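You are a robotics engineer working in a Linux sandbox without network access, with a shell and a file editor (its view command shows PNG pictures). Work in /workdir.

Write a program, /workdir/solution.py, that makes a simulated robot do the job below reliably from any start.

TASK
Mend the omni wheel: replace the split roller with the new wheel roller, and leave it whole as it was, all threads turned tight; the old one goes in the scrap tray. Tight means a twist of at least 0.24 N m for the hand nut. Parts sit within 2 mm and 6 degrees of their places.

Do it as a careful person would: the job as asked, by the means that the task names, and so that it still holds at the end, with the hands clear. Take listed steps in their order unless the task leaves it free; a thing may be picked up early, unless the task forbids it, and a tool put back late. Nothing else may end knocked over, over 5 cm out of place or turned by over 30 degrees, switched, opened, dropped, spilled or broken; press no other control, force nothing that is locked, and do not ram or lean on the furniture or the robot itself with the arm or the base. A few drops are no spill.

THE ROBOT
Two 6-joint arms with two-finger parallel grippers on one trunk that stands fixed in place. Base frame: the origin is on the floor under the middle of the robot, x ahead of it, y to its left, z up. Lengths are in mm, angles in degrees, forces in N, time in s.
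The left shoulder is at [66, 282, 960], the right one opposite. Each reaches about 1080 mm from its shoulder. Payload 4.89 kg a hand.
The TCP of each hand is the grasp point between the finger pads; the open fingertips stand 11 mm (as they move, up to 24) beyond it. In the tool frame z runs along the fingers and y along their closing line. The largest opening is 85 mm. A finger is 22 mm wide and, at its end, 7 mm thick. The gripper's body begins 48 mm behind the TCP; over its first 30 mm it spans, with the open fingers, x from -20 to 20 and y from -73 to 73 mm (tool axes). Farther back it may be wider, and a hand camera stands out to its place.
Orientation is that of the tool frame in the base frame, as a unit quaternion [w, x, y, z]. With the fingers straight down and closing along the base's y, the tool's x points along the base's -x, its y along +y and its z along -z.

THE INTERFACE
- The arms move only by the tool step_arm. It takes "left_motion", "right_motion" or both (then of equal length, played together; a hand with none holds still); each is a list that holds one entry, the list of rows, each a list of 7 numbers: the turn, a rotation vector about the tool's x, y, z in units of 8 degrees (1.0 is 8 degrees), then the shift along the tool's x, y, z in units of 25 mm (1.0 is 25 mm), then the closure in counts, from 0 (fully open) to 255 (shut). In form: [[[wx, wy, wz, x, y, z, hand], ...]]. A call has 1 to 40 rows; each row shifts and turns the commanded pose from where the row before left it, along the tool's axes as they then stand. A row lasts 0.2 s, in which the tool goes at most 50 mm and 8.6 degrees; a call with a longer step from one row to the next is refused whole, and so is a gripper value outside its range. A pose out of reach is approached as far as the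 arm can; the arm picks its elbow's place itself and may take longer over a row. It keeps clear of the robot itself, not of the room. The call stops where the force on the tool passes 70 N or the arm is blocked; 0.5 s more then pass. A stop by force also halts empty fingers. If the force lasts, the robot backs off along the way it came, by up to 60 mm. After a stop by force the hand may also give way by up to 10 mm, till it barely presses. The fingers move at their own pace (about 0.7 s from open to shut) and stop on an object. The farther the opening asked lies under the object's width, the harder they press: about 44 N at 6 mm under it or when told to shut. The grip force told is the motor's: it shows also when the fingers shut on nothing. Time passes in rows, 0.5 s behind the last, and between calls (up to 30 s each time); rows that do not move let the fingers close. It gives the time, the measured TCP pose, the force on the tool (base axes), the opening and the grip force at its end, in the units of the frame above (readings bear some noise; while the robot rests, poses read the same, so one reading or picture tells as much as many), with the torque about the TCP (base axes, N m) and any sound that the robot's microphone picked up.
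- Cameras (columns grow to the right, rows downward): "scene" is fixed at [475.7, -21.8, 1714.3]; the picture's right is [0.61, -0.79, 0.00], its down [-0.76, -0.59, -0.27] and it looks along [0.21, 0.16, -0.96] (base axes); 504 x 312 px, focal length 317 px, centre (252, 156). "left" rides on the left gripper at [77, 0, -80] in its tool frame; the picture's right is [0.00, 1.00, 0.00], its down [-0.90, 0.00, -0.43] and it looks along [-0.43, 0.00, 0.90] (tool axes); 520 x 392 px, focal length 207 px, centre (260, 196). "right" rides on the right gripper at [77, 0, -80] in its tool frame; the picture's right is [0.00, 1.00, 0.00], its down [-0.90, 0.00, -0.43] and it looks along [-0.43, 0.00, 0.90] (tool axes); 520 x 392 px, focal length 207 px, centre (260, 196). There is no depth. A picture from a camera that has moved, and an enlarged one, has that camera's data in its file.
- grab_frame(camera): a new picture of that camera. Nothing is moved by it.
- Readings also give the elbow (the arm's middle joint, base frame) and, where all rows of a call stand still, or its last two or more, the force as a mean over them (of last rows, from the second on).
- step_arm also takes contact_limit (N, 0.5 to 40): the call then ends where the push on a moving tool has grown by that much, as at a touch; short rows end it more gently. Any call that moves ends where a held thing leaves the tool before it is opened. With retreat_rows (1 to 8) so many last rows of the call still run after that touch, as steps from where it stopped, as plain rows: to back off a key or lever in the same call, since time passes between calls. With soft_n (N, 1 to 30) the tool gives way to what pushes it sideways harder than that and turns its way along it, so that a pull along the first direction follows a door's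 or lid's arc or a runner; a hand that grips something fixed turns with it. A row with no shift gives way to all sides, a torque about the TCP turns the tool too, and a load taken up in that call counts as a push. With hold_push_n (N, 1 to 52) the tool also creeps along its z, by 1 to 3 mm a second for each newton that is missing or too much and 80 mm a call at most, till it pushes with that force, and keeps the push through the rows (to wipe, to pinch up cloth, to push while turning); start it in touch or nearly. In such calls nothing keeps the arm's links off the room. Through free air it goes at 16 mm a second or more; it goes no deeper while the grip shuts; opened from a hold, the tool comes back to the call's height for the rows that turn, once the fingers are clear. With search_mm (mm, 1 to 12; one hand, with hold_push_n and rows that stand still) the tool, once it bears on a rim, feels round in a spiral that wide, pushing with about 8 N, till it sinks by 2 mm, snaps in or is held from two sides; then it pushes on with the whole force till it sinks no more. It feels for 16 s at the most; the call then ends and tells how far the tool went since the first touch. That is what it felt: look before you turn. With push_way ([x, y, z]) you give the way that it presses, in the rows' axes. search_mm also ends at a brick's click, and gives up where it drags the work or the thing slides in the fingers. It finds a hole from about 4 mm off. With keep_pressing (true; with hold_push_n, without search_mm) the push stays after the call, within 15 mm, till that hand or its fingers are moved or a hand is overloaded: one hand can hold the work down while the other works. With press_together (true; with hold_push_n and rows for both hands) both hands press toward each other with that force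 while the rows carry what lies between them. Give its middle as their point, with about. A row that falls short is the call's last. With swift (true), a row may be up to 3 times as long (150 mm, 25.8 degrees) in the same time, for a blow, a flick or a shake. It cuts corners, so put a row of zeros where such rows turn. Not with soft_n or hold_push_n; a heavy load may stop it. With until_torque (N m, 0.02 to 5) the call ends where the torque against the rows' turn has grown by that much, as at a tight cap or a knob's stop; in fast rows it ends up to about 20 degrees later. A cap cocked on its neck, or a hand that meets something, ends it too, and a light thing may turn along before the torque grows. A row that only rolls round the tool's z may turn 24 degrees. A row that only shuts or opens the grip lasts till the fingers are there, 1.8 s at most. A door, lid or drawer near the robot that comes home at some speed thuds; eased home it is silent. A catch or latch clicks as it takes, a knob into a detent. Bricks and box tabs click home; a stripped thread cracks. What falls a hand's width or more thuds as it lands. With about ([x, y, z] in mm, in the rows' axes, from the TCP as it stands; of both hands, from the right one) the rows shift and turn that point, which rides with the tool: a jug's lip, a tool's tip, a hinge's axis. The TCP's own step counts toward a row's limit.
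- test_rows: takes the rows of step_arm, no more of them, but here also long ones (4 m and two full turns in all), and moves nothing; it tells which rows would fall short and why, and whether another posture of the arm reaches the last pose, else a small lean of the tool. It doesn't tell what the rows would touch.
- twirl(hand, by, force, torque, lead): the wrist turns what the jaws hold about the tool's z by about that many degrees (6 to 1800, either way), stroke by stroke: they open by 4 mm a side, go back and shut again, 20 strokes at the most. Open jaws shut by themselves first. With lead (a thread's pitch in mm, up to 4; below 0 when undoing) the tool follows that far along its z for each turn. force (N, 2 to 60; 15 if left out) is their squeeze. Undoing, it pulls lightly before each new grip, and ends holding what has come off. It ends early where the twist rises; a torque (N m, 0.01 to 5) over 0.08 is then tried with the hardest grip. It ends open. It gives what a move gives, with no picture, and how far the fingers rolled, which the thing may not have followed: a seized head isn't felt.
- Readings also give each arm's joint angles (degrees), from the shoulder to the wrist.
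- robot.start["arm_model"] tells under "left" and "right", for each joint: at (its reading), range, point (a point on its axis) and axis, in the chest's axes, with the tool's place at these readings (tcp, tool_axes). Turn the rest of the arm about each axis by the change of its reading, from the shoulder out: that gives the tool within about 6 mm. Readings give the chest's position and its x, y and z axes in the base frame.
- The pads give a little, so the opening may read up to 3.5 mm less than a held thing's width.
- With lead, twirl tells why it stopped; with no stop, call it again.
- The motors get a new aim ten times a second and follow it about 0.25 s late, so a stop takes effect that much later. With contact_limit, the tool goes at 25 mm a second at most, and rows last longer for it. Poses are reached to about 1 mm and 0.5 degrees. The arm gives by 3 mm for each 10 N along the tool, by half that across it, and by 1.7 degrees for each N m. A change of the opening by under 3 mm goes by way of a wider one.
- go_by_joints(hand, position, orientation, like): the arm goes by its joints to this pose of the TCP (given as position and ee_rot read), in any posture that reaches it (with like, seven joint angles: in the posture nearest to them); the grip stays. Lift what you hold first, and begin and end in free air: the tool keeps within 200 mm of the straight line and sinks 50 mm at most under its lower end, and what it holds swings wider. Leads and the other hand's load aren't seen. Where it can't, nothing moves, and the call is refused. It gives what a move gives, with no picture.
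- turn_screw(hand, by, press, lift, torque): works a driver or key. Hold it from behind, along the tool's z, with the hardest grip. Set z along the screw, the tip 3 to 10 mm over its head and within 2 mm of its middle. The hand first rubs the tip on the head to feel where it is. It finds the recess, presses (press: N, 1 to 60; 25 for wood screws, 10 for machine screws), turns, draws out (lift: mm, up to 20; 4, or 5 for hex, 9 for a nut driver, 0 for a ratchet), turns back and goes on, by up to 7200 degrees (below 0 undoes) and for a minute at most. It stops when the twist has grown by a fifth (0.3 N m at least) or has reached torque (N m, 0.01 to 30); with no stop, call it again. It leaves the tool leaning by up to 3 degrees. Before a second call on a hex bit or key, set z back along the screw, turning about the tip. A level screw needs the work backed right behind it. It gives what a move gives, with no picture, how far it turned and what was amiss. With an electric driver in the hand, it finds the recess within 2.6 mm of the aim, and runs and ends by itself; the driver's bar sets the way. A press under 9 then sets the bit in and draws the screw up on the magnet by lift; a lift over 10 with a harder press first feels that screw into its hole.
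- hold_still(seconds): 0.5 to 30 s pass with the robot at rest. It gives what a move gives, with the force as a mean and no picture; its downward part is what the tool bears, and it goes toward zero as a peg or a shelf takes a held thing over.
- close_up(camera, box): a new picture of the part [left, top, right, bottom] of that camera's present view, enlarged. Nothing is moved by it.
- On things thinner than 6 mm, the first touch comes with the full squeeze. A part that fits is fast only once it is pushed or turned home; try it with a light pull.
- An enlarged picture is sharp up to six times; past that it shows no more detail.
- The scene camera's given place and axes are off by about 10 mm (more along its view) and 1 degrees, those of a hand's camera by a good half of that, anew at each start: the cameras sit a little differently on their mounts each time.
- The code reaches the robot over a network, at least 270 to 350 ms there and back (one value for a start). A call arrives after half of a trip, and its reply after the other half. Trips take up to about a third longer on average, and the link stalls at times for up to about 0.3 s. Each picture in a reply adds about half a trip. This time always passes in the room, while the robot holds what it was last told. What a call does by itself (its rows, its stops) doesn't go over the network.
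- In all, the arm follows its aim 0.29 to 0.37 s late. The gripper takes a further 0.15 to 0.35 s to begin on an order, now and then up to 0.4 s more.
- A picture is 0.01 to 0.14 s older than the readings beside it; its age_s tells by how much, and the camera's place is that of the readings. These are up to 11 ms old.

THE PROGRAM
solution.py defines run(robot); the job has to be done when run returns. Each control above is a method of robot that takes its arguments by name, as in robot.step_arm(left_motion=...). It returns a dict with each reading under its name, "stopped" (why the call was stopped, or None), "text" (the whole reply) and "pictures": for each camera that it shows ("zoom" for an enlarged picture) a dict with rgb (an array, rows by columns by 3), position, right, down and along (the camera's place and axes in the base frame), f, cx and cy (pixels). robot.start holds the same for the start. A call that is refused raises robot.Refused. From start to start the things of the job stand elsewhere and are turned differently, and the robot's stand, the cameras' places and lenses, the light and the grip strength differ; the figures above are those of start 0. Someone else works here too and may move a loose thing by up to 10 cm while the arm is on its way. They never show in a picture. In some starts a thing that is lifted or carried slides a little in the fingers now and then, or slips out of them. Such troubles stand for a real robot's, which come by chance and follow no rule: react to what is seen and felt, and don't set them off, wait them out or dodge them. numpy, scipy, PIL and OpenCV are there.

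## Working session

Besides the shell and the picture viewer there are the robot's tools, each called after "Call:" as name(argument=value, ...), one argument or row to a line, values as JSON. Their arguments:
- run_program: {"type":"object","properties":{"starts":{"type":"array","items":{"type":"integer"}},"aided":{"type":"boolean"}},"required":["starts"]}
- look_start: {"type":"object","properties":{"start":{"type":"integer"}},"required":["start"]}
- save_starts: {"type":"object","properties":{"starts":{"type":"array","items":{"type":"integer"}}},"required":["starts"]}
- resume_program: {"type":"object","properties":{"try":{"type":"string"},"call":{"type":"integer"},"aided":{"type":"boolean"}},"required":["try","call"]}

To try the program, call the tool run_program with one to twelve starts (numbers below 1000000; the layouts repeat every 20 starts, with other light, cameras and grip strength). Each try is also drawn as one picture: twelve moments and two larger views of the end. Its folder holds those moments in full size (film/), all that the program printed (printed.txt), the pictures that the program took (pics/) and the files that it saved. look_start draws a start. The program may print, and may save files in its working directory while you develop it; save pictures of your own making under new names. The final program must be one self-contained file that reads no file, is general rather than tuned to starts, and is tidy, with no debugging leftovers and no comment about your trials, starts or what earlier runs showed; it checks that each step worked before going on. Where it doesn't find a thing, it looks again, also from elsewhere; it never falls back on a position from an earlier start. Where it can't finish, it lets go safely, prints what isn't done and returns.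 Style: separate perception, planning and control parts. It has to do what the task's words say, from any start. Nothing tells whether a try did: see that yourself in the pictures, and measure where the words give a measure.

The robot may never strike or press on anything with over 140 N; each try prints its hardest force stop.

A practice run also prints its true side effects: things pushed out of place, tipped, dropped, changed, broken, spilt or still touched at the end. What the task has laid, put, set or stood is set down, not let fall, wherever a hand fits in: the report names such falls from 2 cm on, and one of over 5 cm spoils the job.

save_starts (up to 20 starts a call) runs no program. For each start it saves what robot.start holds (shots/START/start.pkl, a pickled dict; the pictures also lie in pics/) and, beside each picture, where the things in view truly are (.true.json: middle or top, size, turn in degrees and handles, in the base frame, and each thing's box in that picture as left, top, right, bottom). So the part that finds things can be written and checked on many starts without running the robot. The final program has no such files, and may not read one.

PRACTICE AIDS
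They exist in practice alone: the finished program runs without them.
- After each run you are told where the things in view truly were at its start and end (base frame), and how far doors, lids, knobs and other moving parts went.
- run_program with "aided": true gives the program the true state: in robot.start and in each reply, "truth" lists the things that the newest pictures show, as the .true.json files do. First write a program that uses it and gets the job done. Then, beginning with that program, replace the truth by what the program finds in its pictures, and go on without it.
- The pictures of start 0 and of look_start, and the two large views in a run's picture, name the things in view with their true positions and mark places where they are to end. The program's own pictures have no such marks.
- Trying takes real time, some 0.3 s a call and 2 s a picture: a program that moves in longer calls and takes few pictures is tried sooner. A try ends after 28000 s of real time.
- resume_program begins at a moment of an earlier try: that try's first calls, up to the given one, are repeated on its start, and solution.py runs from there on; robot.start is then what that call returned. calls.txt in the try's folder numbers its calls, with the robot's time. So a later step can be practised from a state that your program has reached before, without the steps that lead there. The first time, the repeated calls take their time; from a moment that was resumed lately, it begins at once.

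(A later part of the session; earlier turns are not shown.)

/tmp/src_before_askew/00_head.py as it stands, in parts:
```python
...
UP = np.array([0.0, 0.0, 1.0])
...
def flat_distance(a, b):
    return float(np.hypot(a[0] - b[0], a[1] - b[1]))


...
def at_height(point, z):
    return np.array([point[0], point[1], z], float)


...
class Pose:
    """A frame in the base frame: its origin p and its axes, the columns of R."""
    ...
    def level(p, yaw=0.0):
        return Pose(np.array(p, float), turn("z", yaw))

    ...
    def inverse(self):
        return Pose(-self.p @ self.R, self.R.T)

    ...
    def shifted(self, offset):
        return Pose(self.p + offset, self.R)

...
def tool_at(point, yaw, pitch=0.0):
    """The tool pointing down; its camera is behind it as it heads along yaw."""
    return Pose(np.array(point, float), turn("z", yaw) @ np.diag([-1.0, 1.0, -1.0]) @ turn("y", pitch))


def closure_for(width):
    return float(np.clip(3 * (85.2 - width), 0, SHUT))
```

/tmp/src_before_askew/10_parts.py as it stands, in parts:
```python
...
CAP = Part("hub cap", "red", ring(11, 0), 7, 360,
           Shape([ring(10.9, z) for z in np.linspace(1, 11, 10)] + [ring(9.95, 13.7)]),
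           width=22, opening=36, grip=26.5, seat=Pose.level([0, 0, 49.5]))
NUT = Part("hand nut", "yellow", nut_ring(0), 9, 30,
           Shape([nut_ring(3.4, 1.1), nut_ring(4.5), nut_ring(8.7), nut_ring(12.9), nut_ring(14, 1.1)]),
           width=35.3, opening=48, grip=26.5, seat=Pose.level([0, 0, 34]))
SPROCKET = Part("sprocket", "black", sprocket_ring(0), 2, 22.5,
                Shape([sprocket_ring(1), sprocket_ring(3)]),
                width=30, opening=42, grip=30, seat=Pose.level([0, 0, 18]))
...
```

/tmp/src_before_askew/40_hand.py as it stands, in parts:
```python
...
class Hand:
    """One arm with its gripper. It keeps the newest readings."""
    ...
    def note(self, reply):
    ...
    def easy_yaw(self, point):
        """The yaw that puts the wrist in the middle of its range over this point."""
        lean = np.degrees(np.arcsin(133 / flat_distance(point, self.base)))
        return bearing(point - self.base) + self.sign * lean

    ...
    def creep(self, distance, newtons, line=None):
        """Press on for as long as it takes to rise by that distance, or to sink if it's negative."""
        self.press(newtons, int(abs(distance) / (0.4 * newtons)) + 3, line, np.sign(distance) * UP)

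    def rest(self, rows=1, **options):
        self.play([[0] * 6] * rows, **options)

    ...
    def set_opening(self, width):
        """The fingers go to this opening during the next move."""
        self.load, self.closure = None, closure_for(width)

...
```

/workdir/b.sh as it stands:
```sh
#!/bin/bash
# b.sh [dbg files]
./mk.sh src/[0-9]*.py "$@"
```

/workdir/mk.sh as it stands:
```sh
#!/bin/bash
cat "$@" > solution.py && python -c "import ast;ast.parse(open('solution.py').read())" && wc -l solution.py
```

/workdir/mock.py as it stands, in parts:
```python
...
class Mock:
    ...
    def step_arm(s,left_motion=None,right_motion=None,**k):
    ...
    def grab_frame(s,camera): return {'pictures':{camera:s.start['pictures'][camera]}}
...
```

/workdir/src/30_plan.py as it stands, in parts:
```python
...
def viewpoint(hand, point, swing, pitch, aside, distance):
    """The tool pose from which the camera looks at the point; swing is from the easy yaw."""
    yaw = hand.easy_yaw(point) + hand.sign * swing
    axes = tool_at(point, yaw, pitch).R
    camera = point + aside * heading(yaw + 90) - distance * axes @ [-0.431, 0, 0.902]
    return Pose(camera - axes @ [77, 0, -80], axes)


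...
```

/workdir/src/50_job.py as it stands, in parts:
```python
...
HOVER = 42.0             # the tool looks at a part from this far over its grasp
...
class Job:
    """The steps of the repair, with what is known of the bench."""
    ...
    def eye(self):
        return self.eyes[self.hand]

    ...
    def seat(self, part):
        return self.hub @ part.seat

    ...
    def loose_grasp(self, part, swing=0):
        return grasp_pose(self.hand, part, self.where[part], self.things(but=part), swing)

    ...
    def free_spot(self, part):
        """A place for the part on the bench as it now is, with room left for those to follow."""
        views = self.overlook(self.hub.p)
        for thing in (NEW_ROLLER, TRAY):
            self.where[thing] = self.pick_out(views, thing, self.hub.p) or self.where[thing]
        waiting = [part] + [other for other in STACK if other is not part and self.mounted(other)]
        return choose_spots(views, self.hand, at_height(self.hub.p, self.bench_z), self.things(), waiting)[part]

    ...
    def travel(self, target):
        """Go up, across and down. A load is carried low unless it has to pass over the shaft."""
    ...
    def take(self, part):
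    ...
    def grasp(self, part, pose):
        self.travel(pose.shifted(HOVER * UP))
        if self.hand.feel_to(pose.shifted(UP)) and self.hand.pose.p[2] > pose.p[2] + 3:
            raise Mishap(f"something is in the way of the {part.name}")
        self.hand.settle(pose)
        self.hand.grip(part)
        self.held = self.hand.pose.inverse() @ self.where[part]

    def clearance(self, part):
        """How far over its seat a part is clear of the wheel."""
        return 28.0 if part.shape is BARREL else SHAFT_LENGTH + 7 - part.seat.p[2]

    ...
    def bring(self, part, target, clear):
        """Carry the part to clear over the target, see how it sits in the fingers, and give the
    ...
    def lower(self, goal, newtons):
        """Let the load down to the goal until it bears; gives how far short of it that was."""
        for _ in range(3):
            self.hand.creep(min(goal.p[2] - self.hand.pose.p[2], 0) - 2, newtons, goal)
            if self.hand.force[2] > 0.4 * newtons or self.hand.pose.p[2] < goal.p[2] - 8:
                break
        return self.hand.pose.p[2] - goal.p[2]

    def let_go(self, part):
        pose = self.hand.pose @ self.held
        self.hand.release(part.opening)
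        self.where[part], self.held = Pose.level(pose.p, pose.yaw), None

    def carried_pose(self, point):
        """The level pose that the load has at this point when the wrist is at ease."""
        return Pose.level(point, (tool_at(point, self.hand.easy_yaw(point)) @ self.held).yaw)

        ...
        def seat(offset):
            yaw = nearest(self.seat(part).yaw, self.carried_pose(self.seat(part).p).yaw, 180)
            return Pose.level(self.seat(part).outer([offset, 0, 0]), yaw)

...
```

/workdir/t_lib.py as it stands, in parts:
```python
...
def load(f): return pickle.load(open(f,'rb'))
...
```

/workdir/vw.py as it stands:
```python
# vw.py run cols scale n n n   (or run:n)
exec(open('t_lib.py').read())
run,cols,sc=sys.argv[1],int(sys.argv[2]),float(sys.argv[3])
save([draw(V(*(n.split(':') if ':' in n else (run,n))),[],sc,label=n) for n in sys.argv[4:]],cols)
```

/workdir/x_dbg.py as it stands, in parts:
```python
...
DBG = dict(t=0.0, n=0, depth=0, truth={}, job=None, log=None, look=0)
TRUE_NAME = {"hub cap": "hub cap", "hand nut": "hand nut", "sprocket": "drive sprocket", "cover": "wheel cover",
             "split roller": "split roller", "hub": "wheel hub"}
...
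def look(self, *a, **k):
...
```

```bash
cd /workdir && for s in 120 121 118; do echo == $s; grep -h "DROP\|!!\|fit_askew\|TRUE wheel cover.* t[1-9]\|HELD.* t[1-9]\|reach" runs/029_start$s/log.txt | cut -c1-200; done; python lg.py 029_start120 183 200 1
```

```text
== 120
 169  411.3       DROP cover
 171  415.0     !! set_down Mishap the cover is not in the fingers
 188  457.2         @ view 39 [784.47 -56.09 739.9 ] 98.65 TRUE wheel cover [783.0, -59.0, 772.0] y-91.0 t20
 188  457.2           < fit_askew view39 cover (<[786.82 -48.74 739.9 ] y-139.5 t0.0>) => (<[781.62 -56.47 763.01] y-135.5 t19.7>, 0.88) [1.2s]
 194  476.1       DROP cover
 196  480.0     !! set_down Mishap the cover is not in the fingers
 213  525.3         @ view 47 [820.76 -29.33 739.9 ] 98.65 TRUE wheel cover [816.0, -31.0, 774.0] y-54.0 t22
 213  525.3           < fit_askew view47 cover (<[814.11 -39.98 739.9 ] y-92.1 t0.0>) => (<[815.07 -28.17 765.77] y-102.2 t22.1>, 0.82) [1.5s]
 237  581.2       @ view 51 [ 689.5  -120.75  739.9 ] 130 HELD split roller intool [ 0.   0.4 21.2] y-32.0 t22
 239  584.6       @ view 52 [ 680.38 -118.53  784.9 ] 33.29 HELD split roller intool [-0.6  0.1 21.6] y-33.0 t16
 255  624.2       @ view 55 [733.56  -1.16 791.  ] 33.29 HELD wheel roller intool [-0.5 -0.3 21.3] y-43.0 t14
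 256  624.2     @ view 56 [757.75  26.62 766.9 ] 75 HELD wheel roller intool [-0.5 -0.3 21.3] y-43.0 t14
 263  646.6         < fit_askew view58 cover (<[691.25 206.96 739.89] y-48.0 t0.0>) => (<[685.57 213.21 739.58] y-45.4 t0.0>, 0.96) [1.0s]
 272  668.2       DROP cover
 274  672.4     !! slide_on Mishap the cover is not in the fingers
 274  672.4   !! fit_on_square Mishap the cover is not in the fingers
 291  717.0       @ view 67 [852.91 -40.6  739.9 ] 98.65 TRUE wheel cover [851.0, -42.0, 768.0] y-11.0 t16
 291  717.0         < fit_askew view67 cover (<[853.26 -48.25 739.9 ] y-51.1 t0.0>) => (<[848.61 -40.28 758.81] y-57.7 t16.0>, 0.84) [1.4s]
== 121
 124  299.7       !! bring Mishap the hand nut is not in the fingers
 124  299.7     !! set_down Mishap the hand nut is not in the fingers
 149  363.6           < fit_askew view33 hand nut (<[571.63  -8.67 740.  ] y36.6 t0.0>, <[571.63  -8.67 740.  ] y44.1 t0.0>, <[571.63  -8.67 740.  ] y51.6 t0.0>, <[571.63  -8.67 740.  ] y59.1 t0.0>) =
 158  383.1         @ view 34 [491.11 -36.41 771.7 ] 31.85 HELD hand nut intool [ 0.  -0.2 16.6] y41.0 t180
 163  394.1           < fit_askew view35 hand nut (<[489.03 -36.6  740.  ] y-49.6 t0.0>, <[489.03 -36.6  740.  ] y-42.1 t0.0>, <[489.03 -36.6  740.  ] y-34.6 t0.0>, <[489.03 -36.6  740.  ] y-27.1 t0.0
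 179  436.6         @ view 39 [545.86  27.36 763.4 ] 42.00 HELD drive sprocket intool [-0.3  0.1 21.4] y-136.0 t1
 198  489.7       DROP cover
 200  494.4     !! set_down Mishap the cover is not in the fingers
 217  538.7         @ view 51 [619.29 109.94 740.  ] 98.65 TRUE wheel cover [619.0, 111.0, 768.0] y-129.0 t16
 217  538.7           < fit_askew view51 cover (<[627.64 111.29 740.  ] y-169.7 t0.0>) => (<[620.16 108.89 759.16] y-171.9 t15.9>, 0.98) [1.1s]
 225  557.8       DROP cover
 227  561.7     !! set_down Mishap the cover is not in the fingers
 244  606.0         @ view 59 [728.69 -92.23 740.  ] 98.65 TRUE wheel cover [727.0, -98.0, 767.0] y-165.0 t16
 244  606.0           < fit_askew view59 cover (<[735.04 -99.88 740.  ] y147.1 t0.0>) => (<[726.45 -95.13 758.82] y151.0 t15.9>, 0.80) [1.1s]
 252  625.2         @ view 60 [723.9  175.3  764.61] 84.65 HELD wheel cover intool [-0.1 -0.3 25.4] y-107.0 t1
 269  661.7       @ view 63 [ 597.93 -120.95  740.  ] 130 HELD split roller intool [-0.  -0.5 20.7] y-35.0 t20
 271  665.9       @ view 64 [ 592.35 -119.58  783.7 ] 33.29 HELD split roller intool [ 0.3 -0.5 20.5] y-78.0 t13
 287  704.6       @ view 67 [624.13  13.29 790.7 ] 33.29 HELD wheel roller intool [ 0.6  0.2 21.2] y92.0 t15
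 288  704.6     @ view 68 [661.44  13.75 767.  ] 75 HELD wheel roller intool [ 0.6  0.2 21.2] y92.0 t15
 303  743.6       DROP cover
 305  747.5     !! slide_on Mishap the cover is not in the fingers
 305  747.5   !! fit_on_square Mishap the cover is not in the fingers
 322  792.3       @ view 78 [793.09  -2.08 740.  ] 98.65 TRUE wheel cover [794.0, 3.0, 773.0] y-117.0 t15
 322  792.3         < fit_askew view78 cover (<[808.44  -5.73 740.  ] y-160.8 t0.0>) => (<[791.89   2.52 764.55] y-163.5 t14.5>, 0.84) [1.2s]
== 118
 126  294.8         @ view 22 [650.18 139.02 770.9 ] 31.85 HELD hand nut intool [-0.8 -0.2 20.3] y-29.0 t1
 163  395.2       DROP cover
 165  399.6     !! set_down Mishap the cover is not in the fingers
 182  443.0         @ view 39 [820.92  84.68 740.3 ] 98.65 TRUE wheel cover [820.0, 85.0, 760.0] y-140.0 t10
 182  443.0           < fit_askew view39 cover (<[825.27  85.03 740.3 ] y175.4 t0.0>) => (<[819.22  85.75 751.72] y174.9 t9.5>, 0.93) [0.9s]
 190  461.0       DROP cover
 192  464.8     !! set_down Mishap the cover is not in the fingers
 209  508.5         @ view 47 [721.26 -56.03 740.3 ] 98.65 TRUE wheel cover [720.0, -61.0, 775.0] y-149.0 t23
 209  508.5           < fit_askew view47 cover (<[722.61 -69.68 740.3 ] y176.2 t0.0>) => (<[717.78 -55.52 765.78] y168.1 t19.6>, 0.31) [1.0s]
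 221  547.7         @ view 53 [721.11 -56.18 740.3 ] 98.65 TRUE wheel cover [720.0, -61.0, 775.0] y-149.0 t23
 221  547.7           < fit_askew view53 cover (<[723.46 -69.83 740.3 ] y176.2 t0.0>) => (<[717.41 -55.44 765.82] y168.2 t19.7>, 0.30) [1.3s]
 233  587.2         @ view 59 [720.96 -56.33 740.3 ] 98.65 TRUE wheel cover [720.0, -61.0, 775.0] y-149.0 t23
 233  587.2           < fit_askew view59 cover (<[724.31 -69.98 740.3 ] y176.2 t0.0>) => (<[717.86 -56.25 766.01] y169.2 t20.8>, 0.34) [1.5s]
 245  625.5         @ view 65 [720.81 -56.48 740.3 ] 98.65 TRUE wheel cover [720.0, -61.0, 775.0] y-149.0 t23
 245  625.5           < fit_askew view65 cover (<[711.16 -52.13 740.3 ] y170.2 t0.0>) => (<[718.86 -57.1  767.38] y169.2 t23.4>, 0.88) [1.2s]
 270  685.2       @ view 69 [ 627.88 -135.76  740.3 ] 130 HELD split roller intool [-1.3  0.  21.9] y-35.0 t20
 272  688.1       @ view 70 [ 604.82 -122.82  740.3 ] 130 HELD split roller intool [-1.5  0.1 22.1] y-35.0 t19
 274  691.6       @ view 71 [ 599.91 -118.44  784.8 ] 33.29 HELD split roller intool [-1.1 -0.  22.4] y-54.0 t11
 290  728.4       @ view 74 [624.9   12.74 791.1 ] 33.29 HELD wheel roller intool [-0.3 -0.  21.2] y91.0 t15
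 291  728.4     @ view 75 [660.94  13.89 767.3 ] 75 HELD wheel roller intool [-0.3 -0.  21.2] y91.0 t15
 305  765.6       DROP cover
 307  769.5     !! slide_on Mishap the cover is not in the fingers
 307  769.5   !! fit_on_square Mishap the cover is not in the fingers
 324  813.0       @ view 85 [732.13 118.83 740.3 ] 98.65 TRUE wheel cover [732.0, 119.0, 766.0] y-93.0 t13
 324  813.0         < fit_askew view85 cover (<[738.48 121.18 740.3 ] y-137.8 t0.0>) => (<[731.19 117.36 756.96] y-139.6 t13.5>, 0.96) [1.2s]
183 445.2 . l14 g100 p=[ 765.1 31.4 1101.8] y-114.2 F=[0.9 0.4 0.1] Tz=0.0 w=52.2
184 445.2 @ view 37
185 452.3 . l28 g100 p=[ 708.5 -82.2 1099.1] y65.6 F=[ 0.4 0.4 -0.2] Tz=0.0 w=52.2
186 452.3 @ view 38
186 452.3 < match_part (view37, view38) cover <[772.12 -48.44 739.9 ] y-139.5 t0.0> 330 2.50 => (0.59, <[784.47 -56.09 739.9 ] y-136.5 t0.0>)
186 452.3 < search => <[784.47 -56.09 739.9 ] y-136.5 t0.0>
186 452.3 < find_again => <[784.47 -56.09 739.9 ] y-136.5 t0.0>
186 452.3 > locate cover
187 457.2 . l14 g100 p=[785.6 -55.6 815.7] y65.6 F=[0.6 0.6 0.2] Tz=-0.02 w=52.2
188 457.2 @ view 39 [784.47 -56.09 739.9 ] 98.65 TRUE wheel cover [783.0, -59.0, 772.0] y-91.0 t20
188 457.2 < match_part (view39) cover <[784.47 -56.09 739.9 ] y-136.5 t0.0> 22 1.00 => (0.64, <[786.82 -48.74 739.9 ] y-139.5 t0.0>)
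188 457.2 < fit_askew view39 cover (<[786.82 -48.74 739.9 ] y-139.5 t0.0>) => (<[781.62 -56.47 763.01] y-135.5 t19.7>, 0.88)
188 457.2 < measure_part view39 cover <[784.47 -56.09 739.9 ] y-136.5 t0.0> 22 => <[781.62 -56.47 763.01] y-135.5 t19.7>
189 463.6 . l17 g100 p=[783.4 -60.2 838. ] y-56.4 F=[ 0.4 0.2 -0.6] Tz=-0.01 w=52.2
190 466.4 . l9 g100 {'contact_limit': 5} p=[782.7 -58.9 796.5] y-56.1 F=[-0.4 1.3 -0.7] Tz=-0.02 w=52.2
192 470.1 . l1 g255 p=[783.4 -59. 796.4] y-56.1 F=[ 0.2 -0.8 -0.5] Tz=-0.01 w=39.4
193 472.7 . l8 g255 {push6} p=[783.7 -59.1 815. ] y-56.1 F=[ 0.5 0.6 -0.2] Tz=0.03 w=39.4
193 472.7 > set_down [703.07 188.82 739.9 ] cover
194 476.1 . l12 g255 p=[805.7 -18.4 864.9] y-22.4 F=[ 0.6 0.2 -0.1] Tz=-0.05 w=39.4
194 476.1 DROP cover
195 478.0 . l3 g100 p=[805.8 -18.4 865. ] y-22.4 F=[-0.2 -0.1 -0.4] Tz=-0.01 w=52.4
196 480.0 . l1 g255 p=[805.8 -18.4 865. ] y-22.4 F=[-0.2 0. 0.4] Tz=0.0 w=0.0
196 480.0 !! set_down Mishap the cover is not in the fingers
196 480.0 > recover cover
197 482.2 . l2 g100 p=[805.8 -18.4 865. ] y-22.4 F=[ 0.3 0. -0.5] Tz=0.01 w=52.0
197 482.2 > let_wheel_go
197 482.2 > find_in_wheel cover
198 485.0 . l9 g100 p=[773. 46.8 879.5] y-18.1 F=[-0.2 -0.7 -0.3] Tz=0.0 w=52.0
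199 485.0 @ view 40 [775.09 44.88 771.9 ] 88 TRUE wheel hub [775.0, 45.0, 789.0] y-88.0 t0
199 485.0 < measure_on_shaft view40 cover <[774.89 44.59 766.9 ] y-133.2 t0.0> => None
200 489.6 . l13 g100 p=[772.9 41. 878.5] y71.4 F=[-0.5 0.3 0.4] Tz=-0.01 w=52.3
```

```bash
cd /workdir && python lg.py 029_start121 118 165 1 | grep -v match_part; python vw.py 029_start121 3 1.0 33 34 35 029_start118:22 029_start118:23 029_start118:21
```

```text
118 283.7 . l1 g255 p=[685.9 14.1 837.7] y-179.1 F=[-0.1 -1.2 -0.8] Tz=0.02 w=34.9
119 287.7 . l14 g255 {push2} p=[686.1 14. 838.1] y-238.9 F=[ 0.3 -0.7 2. ] Tz=-0.01 w=34.9
119 287.7 < turn_nut => 0.40
119 287.7 > comes_away
120 289.5 . l4 g255 {push1} p=[686.1 14. 838.1] y-239.2 F=[-0.1 0. 1.2] Tz=0.01 w=34.9
121 292.5 . l10 g255 {push2} p=[686.5 14. 845.6] y-239.2 F=[-0.1 -0.7 -0.7] Tz=-0.01 w=34.9
121 292.5 < comes_away => True
122 294.5 . l5 g255 {push6} p=[686.4 14.3 858.4] y-239.2 F=[ 0.1 0.7 -1.2] Tz=0.02 w=34.9
123 296.3 . l4 g255 {push6} p=[686.4 14. 868.5] y-239.2 F=[0.4 0.3 0.4] Tz=-0.04 w=34.9
123 296.3 > set_down [490.03 -37.17 740. ] hand nut
123 296.3 > bring hand nut <[490.03 -37.17 740. ] y-49.5 t0.0> 22
124 299.7 . l27 g255 p=[601.5 -8. 873.6] y51.6 F=[-0.6 -0.9 0.5] Tz=0.01 w=0.0 STOP stopped in row 13 (left hand): the held thing left the tool; the commanded pose is now the measured one
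124 299.7 !! bring Mishap the hand nut is not in the fingers
124 299.7 !! set_down Mishap the hand nut is not in the fingers
124 299.7 > recover hand nut
125 301.9 . l2 g112 p=[601.4 -8.1 873.8] y51.6 F=[0.3 0.2 0.6] Tz=-0.01 w=47.8
125 301.9 > let_wheel_go
125 301.9 > find_in_wheel hand nut
126 306.1 . l16 g112 p=[684.3 15.4 877.7] y-22.6 F=[ 0. 1.2 -0.2] Tz=0.0 w=47.8
127 306.1 @ view 22 [686.38 14.22 772. ] 88 TRUE wheel cover [686.0, 14.0, 776.0] y-133.0 t0
127 306.1 < measure_on_shaft view22 hand nut <[686.31 14.52 801. ] y-178.2 t0.0> => None
128 310.5 . l13 g112 p=[684.9 11. 880. ] y67.2 F=[-0.9 0.4 0.4] Tz=0.01 w=47.8
129 310.5 @ view 23 [686.31 14.52 772. ] 88 TRUE wheel cover [686.0, 14.0, 776.0] y-133.0 t0
129 310.5 < measure_on_shaft view23 hand nut <[686.33 14.53 801. ] y-178.2 t0.0> => None
129 310.5 > find_again hand nut
129 310.5 > find_on_top hand nut
130 314.3 . l10 g112 p=[689.6 -10.8 918.4] y-262.7 F=[-0.1 0.8 -0.5] Tz=0.02 w=47.8
131 314.3 @ view 24 [686.33 14.53 772. ] 125 TRUE wheel cover [686.0, 14.0, 776.0] y-133.0 t0
132 320.0 . l21 g112 p=[660.1 24.8 918.1] y-22.4 F=[ 0.1 -0.2 0.1] Tz=0.0 w=47.8
133 320.0 @ view 25 [686.33 14.53 772. ] 125 TRUE wheel cover [686.0, 14.0, 776.0] y-133.0 t0
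134 325.8 . l21 g112 p=[709.6 30.6 918.4] y-142.8 F=[-0.2 -0.1 0.4] Tz=0.02 w=47.8
135 325.8 @ view 26 [686.33 14.53 772. ] 125 TRUE wheel cover [686.0, 14.0, 776.0] y-133.0 t0
135 325.8 < spot_on_top (view24, view25, view26) hand nut <[686.33 14.53 767. ] y-178.2 t0.0> 36.59 => None
135 325.8 > search hand nut [601.31 -8.51 740. ]
136 330.4 . l14 g112 p=[ 629.5 47.9 1101.8] y-117.3 F=[-0.1 -0.5 0.1] Tz=0.01 w=47.8
137 330.4 @ view 27
138 337.5 . l28 g112 p=[ 573.4 -65. 1100.3] y62.5 F=[-0.8 0.6 -0.4] Tz=-0.01 w=47.8
139 337.5 @ view 28
140 341.0 . l9 g112 p=[ 660.1 -45.4 1098.9] y67.8 F=[-0.1 0.4 1. ] Tz=0.0 w=47.8
141 341.0 @ view 29
142 348.3 . l29 g112 p=[ 711.1 73.5 1102.1] y-112.8 F=[-0.8 0.8 0.1] Tz=-0.03 w=47.8
143 348.3 @ view 30
144 352.0 . l10 g112 p=[ 558.2 71.1 1102. ] y-118.4 F=[-0.4 0.8 -0.3] Tz=-0.01 w=47.8
145 352.0 @ view 31
146 359.1 . l28 g112 p=[ 495.2 -40.7 1098.8] y61.5 F=[ 0.5 -1. -1.2] Tz=-0.03 w=47.8
147 359.1 @ view 32
147 359.1 < search => <[571.48 -7.82 740. ] y36.6 t0.0>
147 359.1 < find_again => <[571.48 -7.82 740. ] y36.6 t0.0>
147 359.1 > locate hand nut
148 363.6 . l14 g112 p=[572.3 -10.4 808.4] y51.6 F=[-0.6 0.6 0.2] Tz=-0.01 w=47.8
149 363.6 @ view 33 [571.48 -7.82 740. ] 45.85 TRUE hand nut [572.0, -8.0, 747.0] y131.0 t180
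149 363.6 < fit_askew view33 hand nut (<[571.63 -8.67 740. ] y36.6 t0.0>, <[571.63 -8.67 740. ] y44.1 t0.0>, <[571.63 -8.67 740. ] y51.6 t0.0>, <[571.63 -8.67 740. ] y59.1 t0.0>) => (<[572.49 -7.61 73
149 363.6 < measure_part view33 hand nut <[571.48 -7.82 740. ] y36.6 t0.0> 22 => <[572.49 -7.61 736.6 ] y41.3 t0.0>
150 367.5 . l3 g112 p=[572. -7.3 805.7] y56.1 F=[ 0.3 -0.3 0.6] Tz=0.02 w=47.8
151 370.3 . l9 g112 {'contact_limit': 5} p=[572. -6.8 762.8] y56.5 F=[0.7 0. 0.7] Tz=-0.03 w=47.8
155 375.6 . l1 g255 p=[571.8 -7.6 763.5] y56.5 F=[-0.5 -0.3 1.2] Tz=0.02 w=34.6
156 378.1 . l8 g255 {push6} p=[571.8 -7.4 782.3] y56.5 F=[ 0.3 -0.1 -0.1] Tz=0.02 w=34.6
156 378.1 > set_down [490.03 -37.17 740. ] hand nut
156 378.1 > bring hand nut <[490.03 -37.17 740. ] y-49.7 t0.0> 22
157 383.1 . l20 g255 p=[491.1 -35.7 789.6] y-34.4 F=[-0.1 -0.6 -0.4] Tz=0.0 w=34.6
158 383.1 @ view 34 [491.11 -36.41 771.7 ] 31.85 HELD hand nut intool [ 0. -0.2 16.6] y41.0 t180
158 383.1 < measure_held view34 hand nut <[491.11 -36.41 762.7 ] y-49.6 t0.1> => <[490.86 -35.5 762.69] y-49.6 t0.1>
159 388.9 . l19 g255 {push4} p=[490.1 -37. 763.3] y-34.4 F=[-1. 1.2 7.2] Tz=0.01 w=34.6
159 388.9 < lower => -3.61
160 390.7 . l4 g255 {push1} p=[490.2 -37. 763.3] y-34.4 F=[ 1.1 -0.8 -0.1] Tz=0.01 w=34.6
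161 392.3 . l1 g112 p=[490.5 -37.1 762.4] y-34.4 F=[0.1 0.6 0.1] Tz=-0.01 w=48.1
161 392.3 > locate hand nut
162 394.1 . l4 g112 p=[490. -37. 808.4] y-34.9 F=[ 0.1 0.1 -0.3] Tz=0.01 w=48.1
163 394.1 @ view 35 [489.88 -36.75 740. ] 45.85 TRUE hand nut [490.0, -37.0, 747.0] y41.0 t180
163 394.1 < fit_askew view35 hand nut (<[489.03 -36.6 740. ] y-49.6 t0.0>, <[489.03 -36.6 740. ] y-42.1 t0.0>, <[489.03 -36.6 740. ] y-34.6 t0.0>, <[489.03 -36.6 740. ] y-27.1 t0.0>) => (<[490.21 -37.
163 394.1 < measure_part view35 hand nut <[489.88 -36.75 740. ] y-49.6 t0.0> 22 => <[490.21 -37.01 736.05] y-49.5 t0.0>
163 394.1 > lay_aside sprocket
164 401.6 . l22 g112 p=[ 708.9 75. 1101.8] y-112.5 F=[-0.1 -0.2 0.3] Tz=-0.01 w=48.1
165 401.6 @ view 36
```

View /workdir/v/a.png

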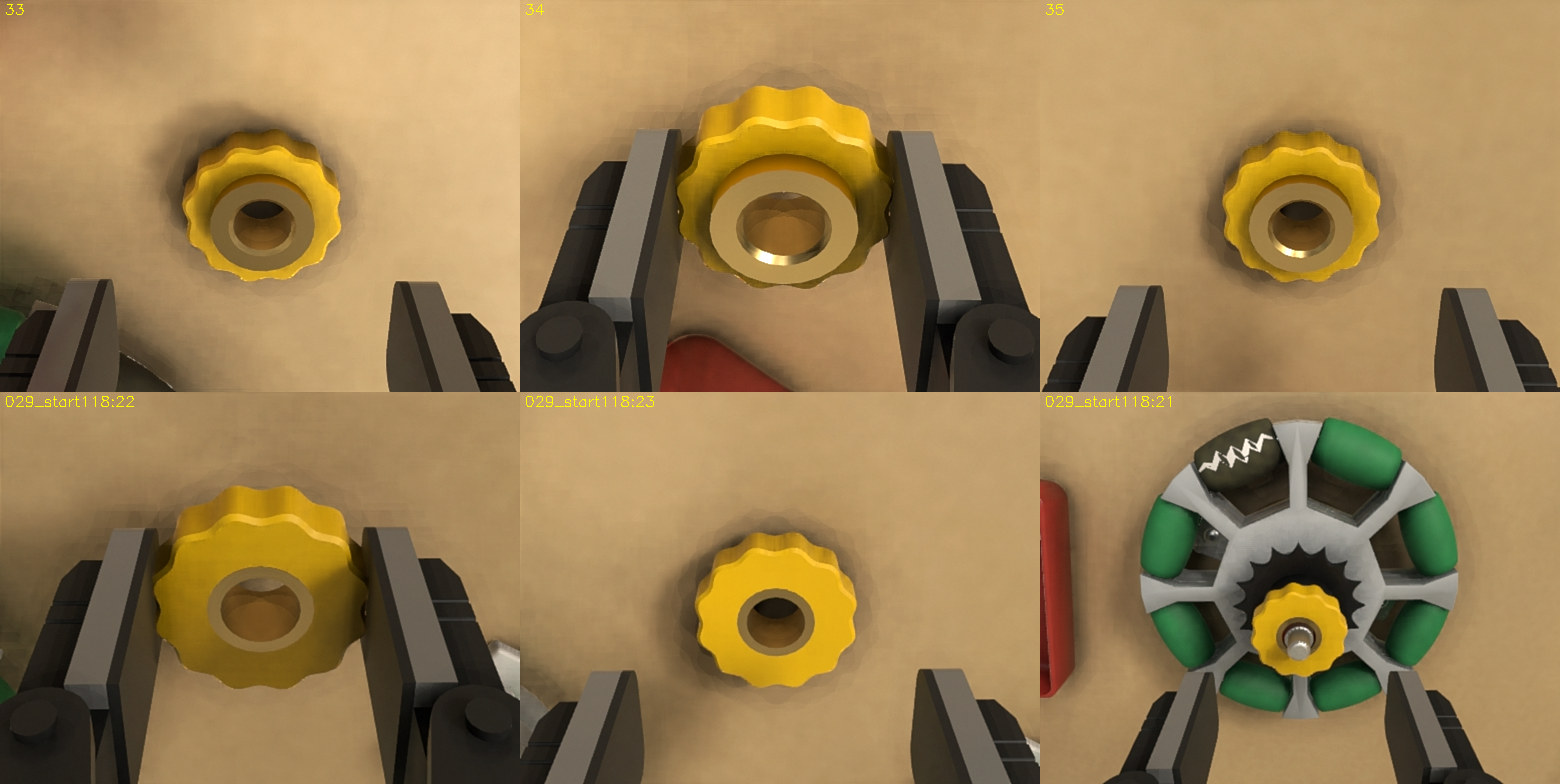

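```bash
cd /workdir && cat > t21.py <<'E'
import glob,re,os
n=0;ev=[]
for d in sorted(glob.glob('runs/0*')):
    f=d+'/log.txt'
    p=d+'/printed.txt'
    if not os.path.exists(p): continue
    t=open(p).read()
    done=t.count('done: ')-t.count('not done: ')
    if done>=9: n+=1
    if not os.path.exists(f): 
        if 'looking for' in t: print(d,'printed:',[l for l in t.split('\n') if 'looking' in l])
        continue
    L=open(f).read().split('\n'); lastdrop=-99;last=-99
    for i,l in enumerate(L):
        if 'DROP' in l: lastdrop=i
        if '!!' in l and 'not in the fingers' in l and i-lastdrop>8 and i-last>8:
            print(d,l.strip()[:90],'|',re.sub(r"\{.*\}",'',L[i-1].strip())[:150])
        if '!!' in l: last=i
print('runs to at least the sprocket',n)
E
python t21.py; cat x_slip.py
```

```text
runs/019_start8 52  127.9       !! bring Mishap the hub cap is not in the fingers | 52  127.9         . l20 g255  p=[ 560.3 -114.5  789. ] y-36.8 F=[0.1 0.  0.3] Tz=0.03 w=0.1 STOP stopped in row 20 (left hand): the held thing left th
runs/021_start56 254  597.0     !! grasp Mishap the hand nut is not in the fingers | 254  597.0       . l1 g255  p=[551.4 177.8 766.8] y-12.1 F=[ 0.5 -0.1 -0.3] Tz=0.0 w=0.1
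runs/025_start112 276  721.6       !! bring Mishap the cover is not in the fingers | 276  721.6         . l17 g255  p=[742.4 131.7 849.5] y-12.6 F=[-0.8 -1.   0.2] Tz=0.03 w=0.2 STOP stopped in row 15 (left hand): the held thing left t
runs/025_start114 222  573.5       !! grasp Mishap the sprocket is not in the fingers | 222  573.5         . l1 g255  p=[720.4  49.8 814.8] y-19.3 F=[1.1 2.2 0.9] Tz=-0.02 w=18.6
runs/026_start117 263  704.0       !! bring Mishap the cover is not in the fingers | 263  704.0         . l15 g255  p=[628.4 128.2 875.2] y1.0 F=[ 0.1 -0.4  0. ] Tz=0.0 w=0.1 STOP stopped in row 8 (left hand): the held thing left the t
runs/028_start118 55  129.1       !! lower Mishap the hub cap is not in the fingers | 55  129.1         . l19 g255  p=[585.6  86.6 780.2] y-16.4 F=[-0.5  0.6 -0.2] Tz=0.0 w=0.0 STOP stopped in row 8 (left hand): the held thing left the 
runs/028_start118 290  695.5   !! take Mishap the cover is not in the fingers | 290  695.5     . l8 g255  p=[513.7 -18.7 789.1] y-31.6 F=[-0.2 -0.4 -0.6] Tz=-0.01 w=0.0 STOP stopped in row 8 (left hand): the held thing left the to
runs/028_start120 190  463.2       !! grasp Mishap the cover is not in the fingers | 190  463.2         . l1 g255  p=[758.3 -45.3 815.2] y67.8 F=[-1.4 -0.3  0.1] Tz=0.01 w=0.0
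runs/028_start120 213  519.5       !! grasp Mishap the cover is not in the fingers | 213  519.5         . l1 g255  p=[758.6 -45.6 814.2] y67.8 F=[-0.4 -0.6  0.2] Tz=-0.01 w=0.0
runs/028_start120 236  576.2       !! grasp Mishap the cover is not in the fingers | 236  576.2         . l1 g255  p=[759.6 -48.9 813.4] y67.3 F=[-0.1  1.   0.2] Tz=-0.02 w=0.0
runs/029_start121 124  299.7       !! bring Mishap the hand nut is not in the fingers | 124  299.7         . l27 g255  p=[601.5  -8.  873.6] y51.6 F=[-0.6 -0.9  0.5] Tz=0.01 w=0.0 STOP stopped in row 13 (left hand): the held thing left th
runs to at least the sprocket 62

# ---- practice only: let each part go once over the wheel, from a small height, to exercise the recovery
_rng = None; _dropped = set()
_bring = Job.bring
def _drop(job, part):
    global _rng
    hand = job.hand
    _rng = _rng or np.random.default_rng(int(abs(job.robot.start['left_ft_force'][0] * 1000 + job.robot.start['right_ft_force'][1] * 7000 + job.hub.p[0])))
    _dropped.add(part)
    if part.shape is BARREL:
        a = job.hub.yaw + 22.5 + 45 * _rng.integers(8); r = _rng.uniform(30, 40)
        pose = Pose.level(job.hub.p + r * heading(a) + 16 * UP, nearest(a + _rng.uniform(-15, 15), job.carried_pose(job.hub.p).yaw, 180))
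    elif part is COVER:
        yaw = job.carried_pose(job.hub.p).yaw; k = 2 + 4 * _rng.integers(2)
        pose = Pose.level(job.hub.p + 55 * heading(yaw + 45 * (k + 2)) + 14 * UP, yaw)
    else:
        tool = hand.easy_yaw(job.hub.p)
        a = nearest(job.hub.yaw + 22.5, tool + 180 * _rng.integers(2), 45); r = {CAP: 42, NUT: 52, SPROCKET: 56}[part]
        pose = job.carried_pose(job.hub.p + r * heading(a) + 11 * UP)
    job.travel((pose @ job.held.inverse()).no_lower_than(job.hub.p[2] + 108))
    hand.creep(-3, 3)
    job.lower((pose @ job.held.inverse()).shifted(-4 * UP), 2)
    L('DROP', part.name)
    hand.closure = closure_for(part.opening); hand.rest(3)
    hand.creep(40, 6)
    hand.closure = SHUT; hand.rest(); hand.rest(2)
def bring(self, part, target, clear):
    if part not in _dropped: _drop(self, part)
    return _bring(self, part, target, clear)
Job.bring = bring
```

```bash
cd /workdir && python - <<'E'
import pickle
d=pickle.load(open('runs/029_start121/v033.pkl','rb'))
for t in d['truth']: print(t)
s=pickle.load(open('shots/0/start.pkl','rb')) if __import__('os').path.exists('shots/0/start.pkl') else None
print(s['arm_model']['left'])
E
```

```text
{'name': 'wheel roller', 'centre': [643.0, -31.0, 764.0], 'size': [44.0, 22.0, 22.0], 'yaw': -43.0, 'tilt': 15, 'foot_top_z': [751.0, 777.0]}
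{'name': 'wheel roller', 'centre': [688.0, -48.0, 764.0], 'size': [44.0, 22.0, 22.0], 'yaw': 2.0, 'tilt': 15, 'foot_top_z': [751.0, 777.0]}
{'name': 'wheel roller', 'centre': [731.0, -28.0, 764.0], 'size': [44.0, 22.0, 22.0], 'yaw': 47.0, 'tilt': 15, 'foot_top_z': [751.0, 777.0]}
{'name': 'wheel roller', 'centre': [748.0, 16.0, 764.0], 'size': [44.0, 22.0, 22.0], 'yaw': 92.0, 'tilt': 15, 'foot_top_z': [751.0, 777.0]}
{'name': 'wheel roller', 'centre': [728.0, 59.0, 764.0], 'size': [44.0, 22.0, 22.0], 'yaw': 137.0, 'tilt': 15, 'foot_top_z': [751.0, 777.0]}
{'name': 'wheel roller', 'centre': [684.0, 76.0, 764.0], 'size': [44.0, 22.0, 22.0], 'yaw': -178.0, 'tilt': 15, 'foot_top_z': [751.0, 777.0]}
{'name': 'wheel roller', 'centre': [641.0, 57.0, 764.0], 'size': [44.0, 22.0, 22.0], 'yaw': -133.0, 'tilt': 15, 'foot_top_z': [751.0, 777.0]}
{'name': 'wheel roller', 'centre': [827.0, 3.0, 757.0], 'size': [44.0, 22.0, 22.0], 'yaw': -120.0, 'tilt': 15, 'foot_top_z': [744.0, 770.0]}
{'name': 'wheel cover', 'centre': [686.0, 14.0, 776.0], 'size': [137.0, 137.0, 18.0], 'yaw': -133.0, 'tilt': 0, 'foot_top_z': [767.0, 785.0]}
{'name': 'drive sprocket', 'centre': [686.0, 14.0, 793.0], 'size': [54.0, 54.0, 16.0], 'yaw': -133.0, 'tilt': 0, 'foot_top_z': [785.0, 801.0]}
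{'name': 'hand nut', 'centre': [572.0, -8.0, 747.0], 'size': [36.0, 36.0, 14.0], 'yaw': 131.0, 'tilt': 180, 'foot_top_z': [740.0, 754.0]}
{'name': 'hub cap', 'centre': [594.0, 95.0, 747.0], 'size': [22.0, 22.0, 15.0], 'yaw': -38.0, 'tilt': 0, 'foot_top_z': [740.0, 755.0]}
{'name': 'split roller', 'centre': [624.0, 12.0, 764.0], 'size': [44.0, 22.0, 22.0], 'yaw': -88.0, 'tilt': 15, 'foot_top_z': [751.0, 777.0]}
{'name': 'omni scrap', 'top': [595.0, -122.0, 744.0], 'size': [104.0, 84.0], 'yaw': -169.0}
{'name': 'wheel hub', 'centre': [686.0, 14.0, 789.0], 'size': [137.0, 137.0, 74.0], 'yaw': -133.0, 'tilt': 0, 'foot_top_z': [752.0, 825.0]}
{'name': 'scrap tray', 'centre': [595.0, -122.0, 753.0], 'size': [110.0, 90.0, 26.0], 'yaw': -169.0, 'tilt': 0, 'foot_top_z': [740.0, 766.0]}
{'at': [-2.7, 0.93, 0.0, 95.38, 96.31, 90.0, -2.72], 'range': [[-170.0, 170.0], [-95.0, 112.0], [0.0, 0.0], [2.0, 164.0], [-66.0, 273.0], [-170.0, 170.0], [-175.0, 175.0]], 'point': [[60.0, 420.0, 0.0], [66.5, 282.2, 0.0], [66.5, 282.2, 0.0], [67.2, 413.3, 424.9], [456.4, 431.7, 381.9], [462.4, 304.8, 381.9], [562.3, 309.5, 281.9]], 'axis': [[0.0, 0.0, -1.0], [-0.047, 0.9989, 0.0], [0.0, 0.0, 0.0], [-0.047, 0.9989, 0.0], [0.047, -0.9989, 0.0], [0.9989, 0.047, 0.0001], [-0.0001, 0.0, 1.0]], 'slides': [False, False, False, False, False, False, False], 'tcp': [562.3, 309.5, 139.8], 'tool_axes': [[-1.0, 0.0004, -0.0001], [0.0004, 1.0, 0.0], [0.0001, 0.0, -1.0]]}
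```

```bash
cd /workdir
cat > x_drop2.py <<'E'

# ---- practice only: statistics of how parts land when they leave the fingers on the way
_play = Hand.play
_cut = dict(row=None)
def play(self, rows, **options):
    if _cut['row'] is None or not self.load: return _play(self, rows, **options)
    k, _cut['row'] = int(_cut['row'] * len(rows)), None
    opened = closure_for(self.load.width + 10)
    rows = [[*map(float, row), self.closure if i < k else opened] for i, row in enumerate(rows)]
    self.load, self.closure = None, opened
    self.note(self.robot.step_arm(**{f"{self.side}_motion": [rows]}, **options))
Hand.play = play
def _true(part):
    return next((t for t in DBG['truth'] if t['name'] == TRUE_NAME[part.name]), None)
def _stat(job, part):
    hand = job.hand
    rng = np.random.default_rng(int(abs(job.robot.start['left_ft_force'][0] * 1000 + job.hub.p[0] + part.width * 77 + job.robot.start['right_ft_force'][1] * 7000)))
    spot = job.free_spot(part)
    job.take(part)
    for i in range(4):
        over = job.carried_pose(job.seat(part).p + job.clearance(part) * UP) @ job.held.inverse()
        job.travel(over)
        target = (job.carried_pose(spot) @ job.held.inverse()).shifted(22 * UP)
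        f = _cut['row'] = rng.uniform(0.0, 0.8)
        job.travel(target); job.held = None
        hand.set_opening(part.opening); hand.rest(8)
        job.travel(viewpoint(hand, job.hub.p, 0, 10, 0, 440)); job.eye.look()
        t = _true(part)
        if not t: job.robot.grab_frame(camera='scene'); t = _true(part)
        if not t: print('LAND', part.name, round(f, 2), 'not seen'); return
        c = np.array(t['centre'])
        print('LAND', part.name, round(f, 2), 'r', round(flat_distance(c, job.hub.p)), 'tilt', t['tilt'], 'z', t['foot_top_z'], 'view', DBG['look'] + 1)
        if flat_distance(c, job.hub.p) > 300 or c[2] < 700: return
        odd = 20 < t['tilt']
        for swing in (0, 90) if odd else ():
            job.travel(tool_at(at_height(c, t['foot_top_z'][0] + part.grip + HOVER), hand.easy_yaw(c) + swing)); job.eye.look(c, part.radius + 28)
        if 20 < t['tilt'] < 160 or (8 < flat_distance(c, job.hub.p) < 45): return
        job.where[part] = Pose.level(at_height(c, t['foot_top_z'][0]), t['yaw'])
        if part is SPROCKET and odd: return
        job.grasp(part, job.loose_grasp(part)); hand.creep(12, 6)
    job.lower(job.bring(part, job.carried_pose(spot), 22), 4); job.let_go(part)
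def _safe(job, part):
    try: _stat(job, part)
    except Mishap as m:
        print('mishap', m); job.hand.set_opening(part.opening); job.hand.rest(2); job.held = None
    job.where[part] = Pose.level(at_height(job.hub.p + [0, 300, 0], 740))
Job.steps = lambda self: [('survey', self.survey)] + [(p.name, partial(_safe, self, p)) for p in (CAP, NUT, SPROCKET)]
E
./b.sh x_dbg.py x_drop2.py
```

```text
1568 solution.py
```

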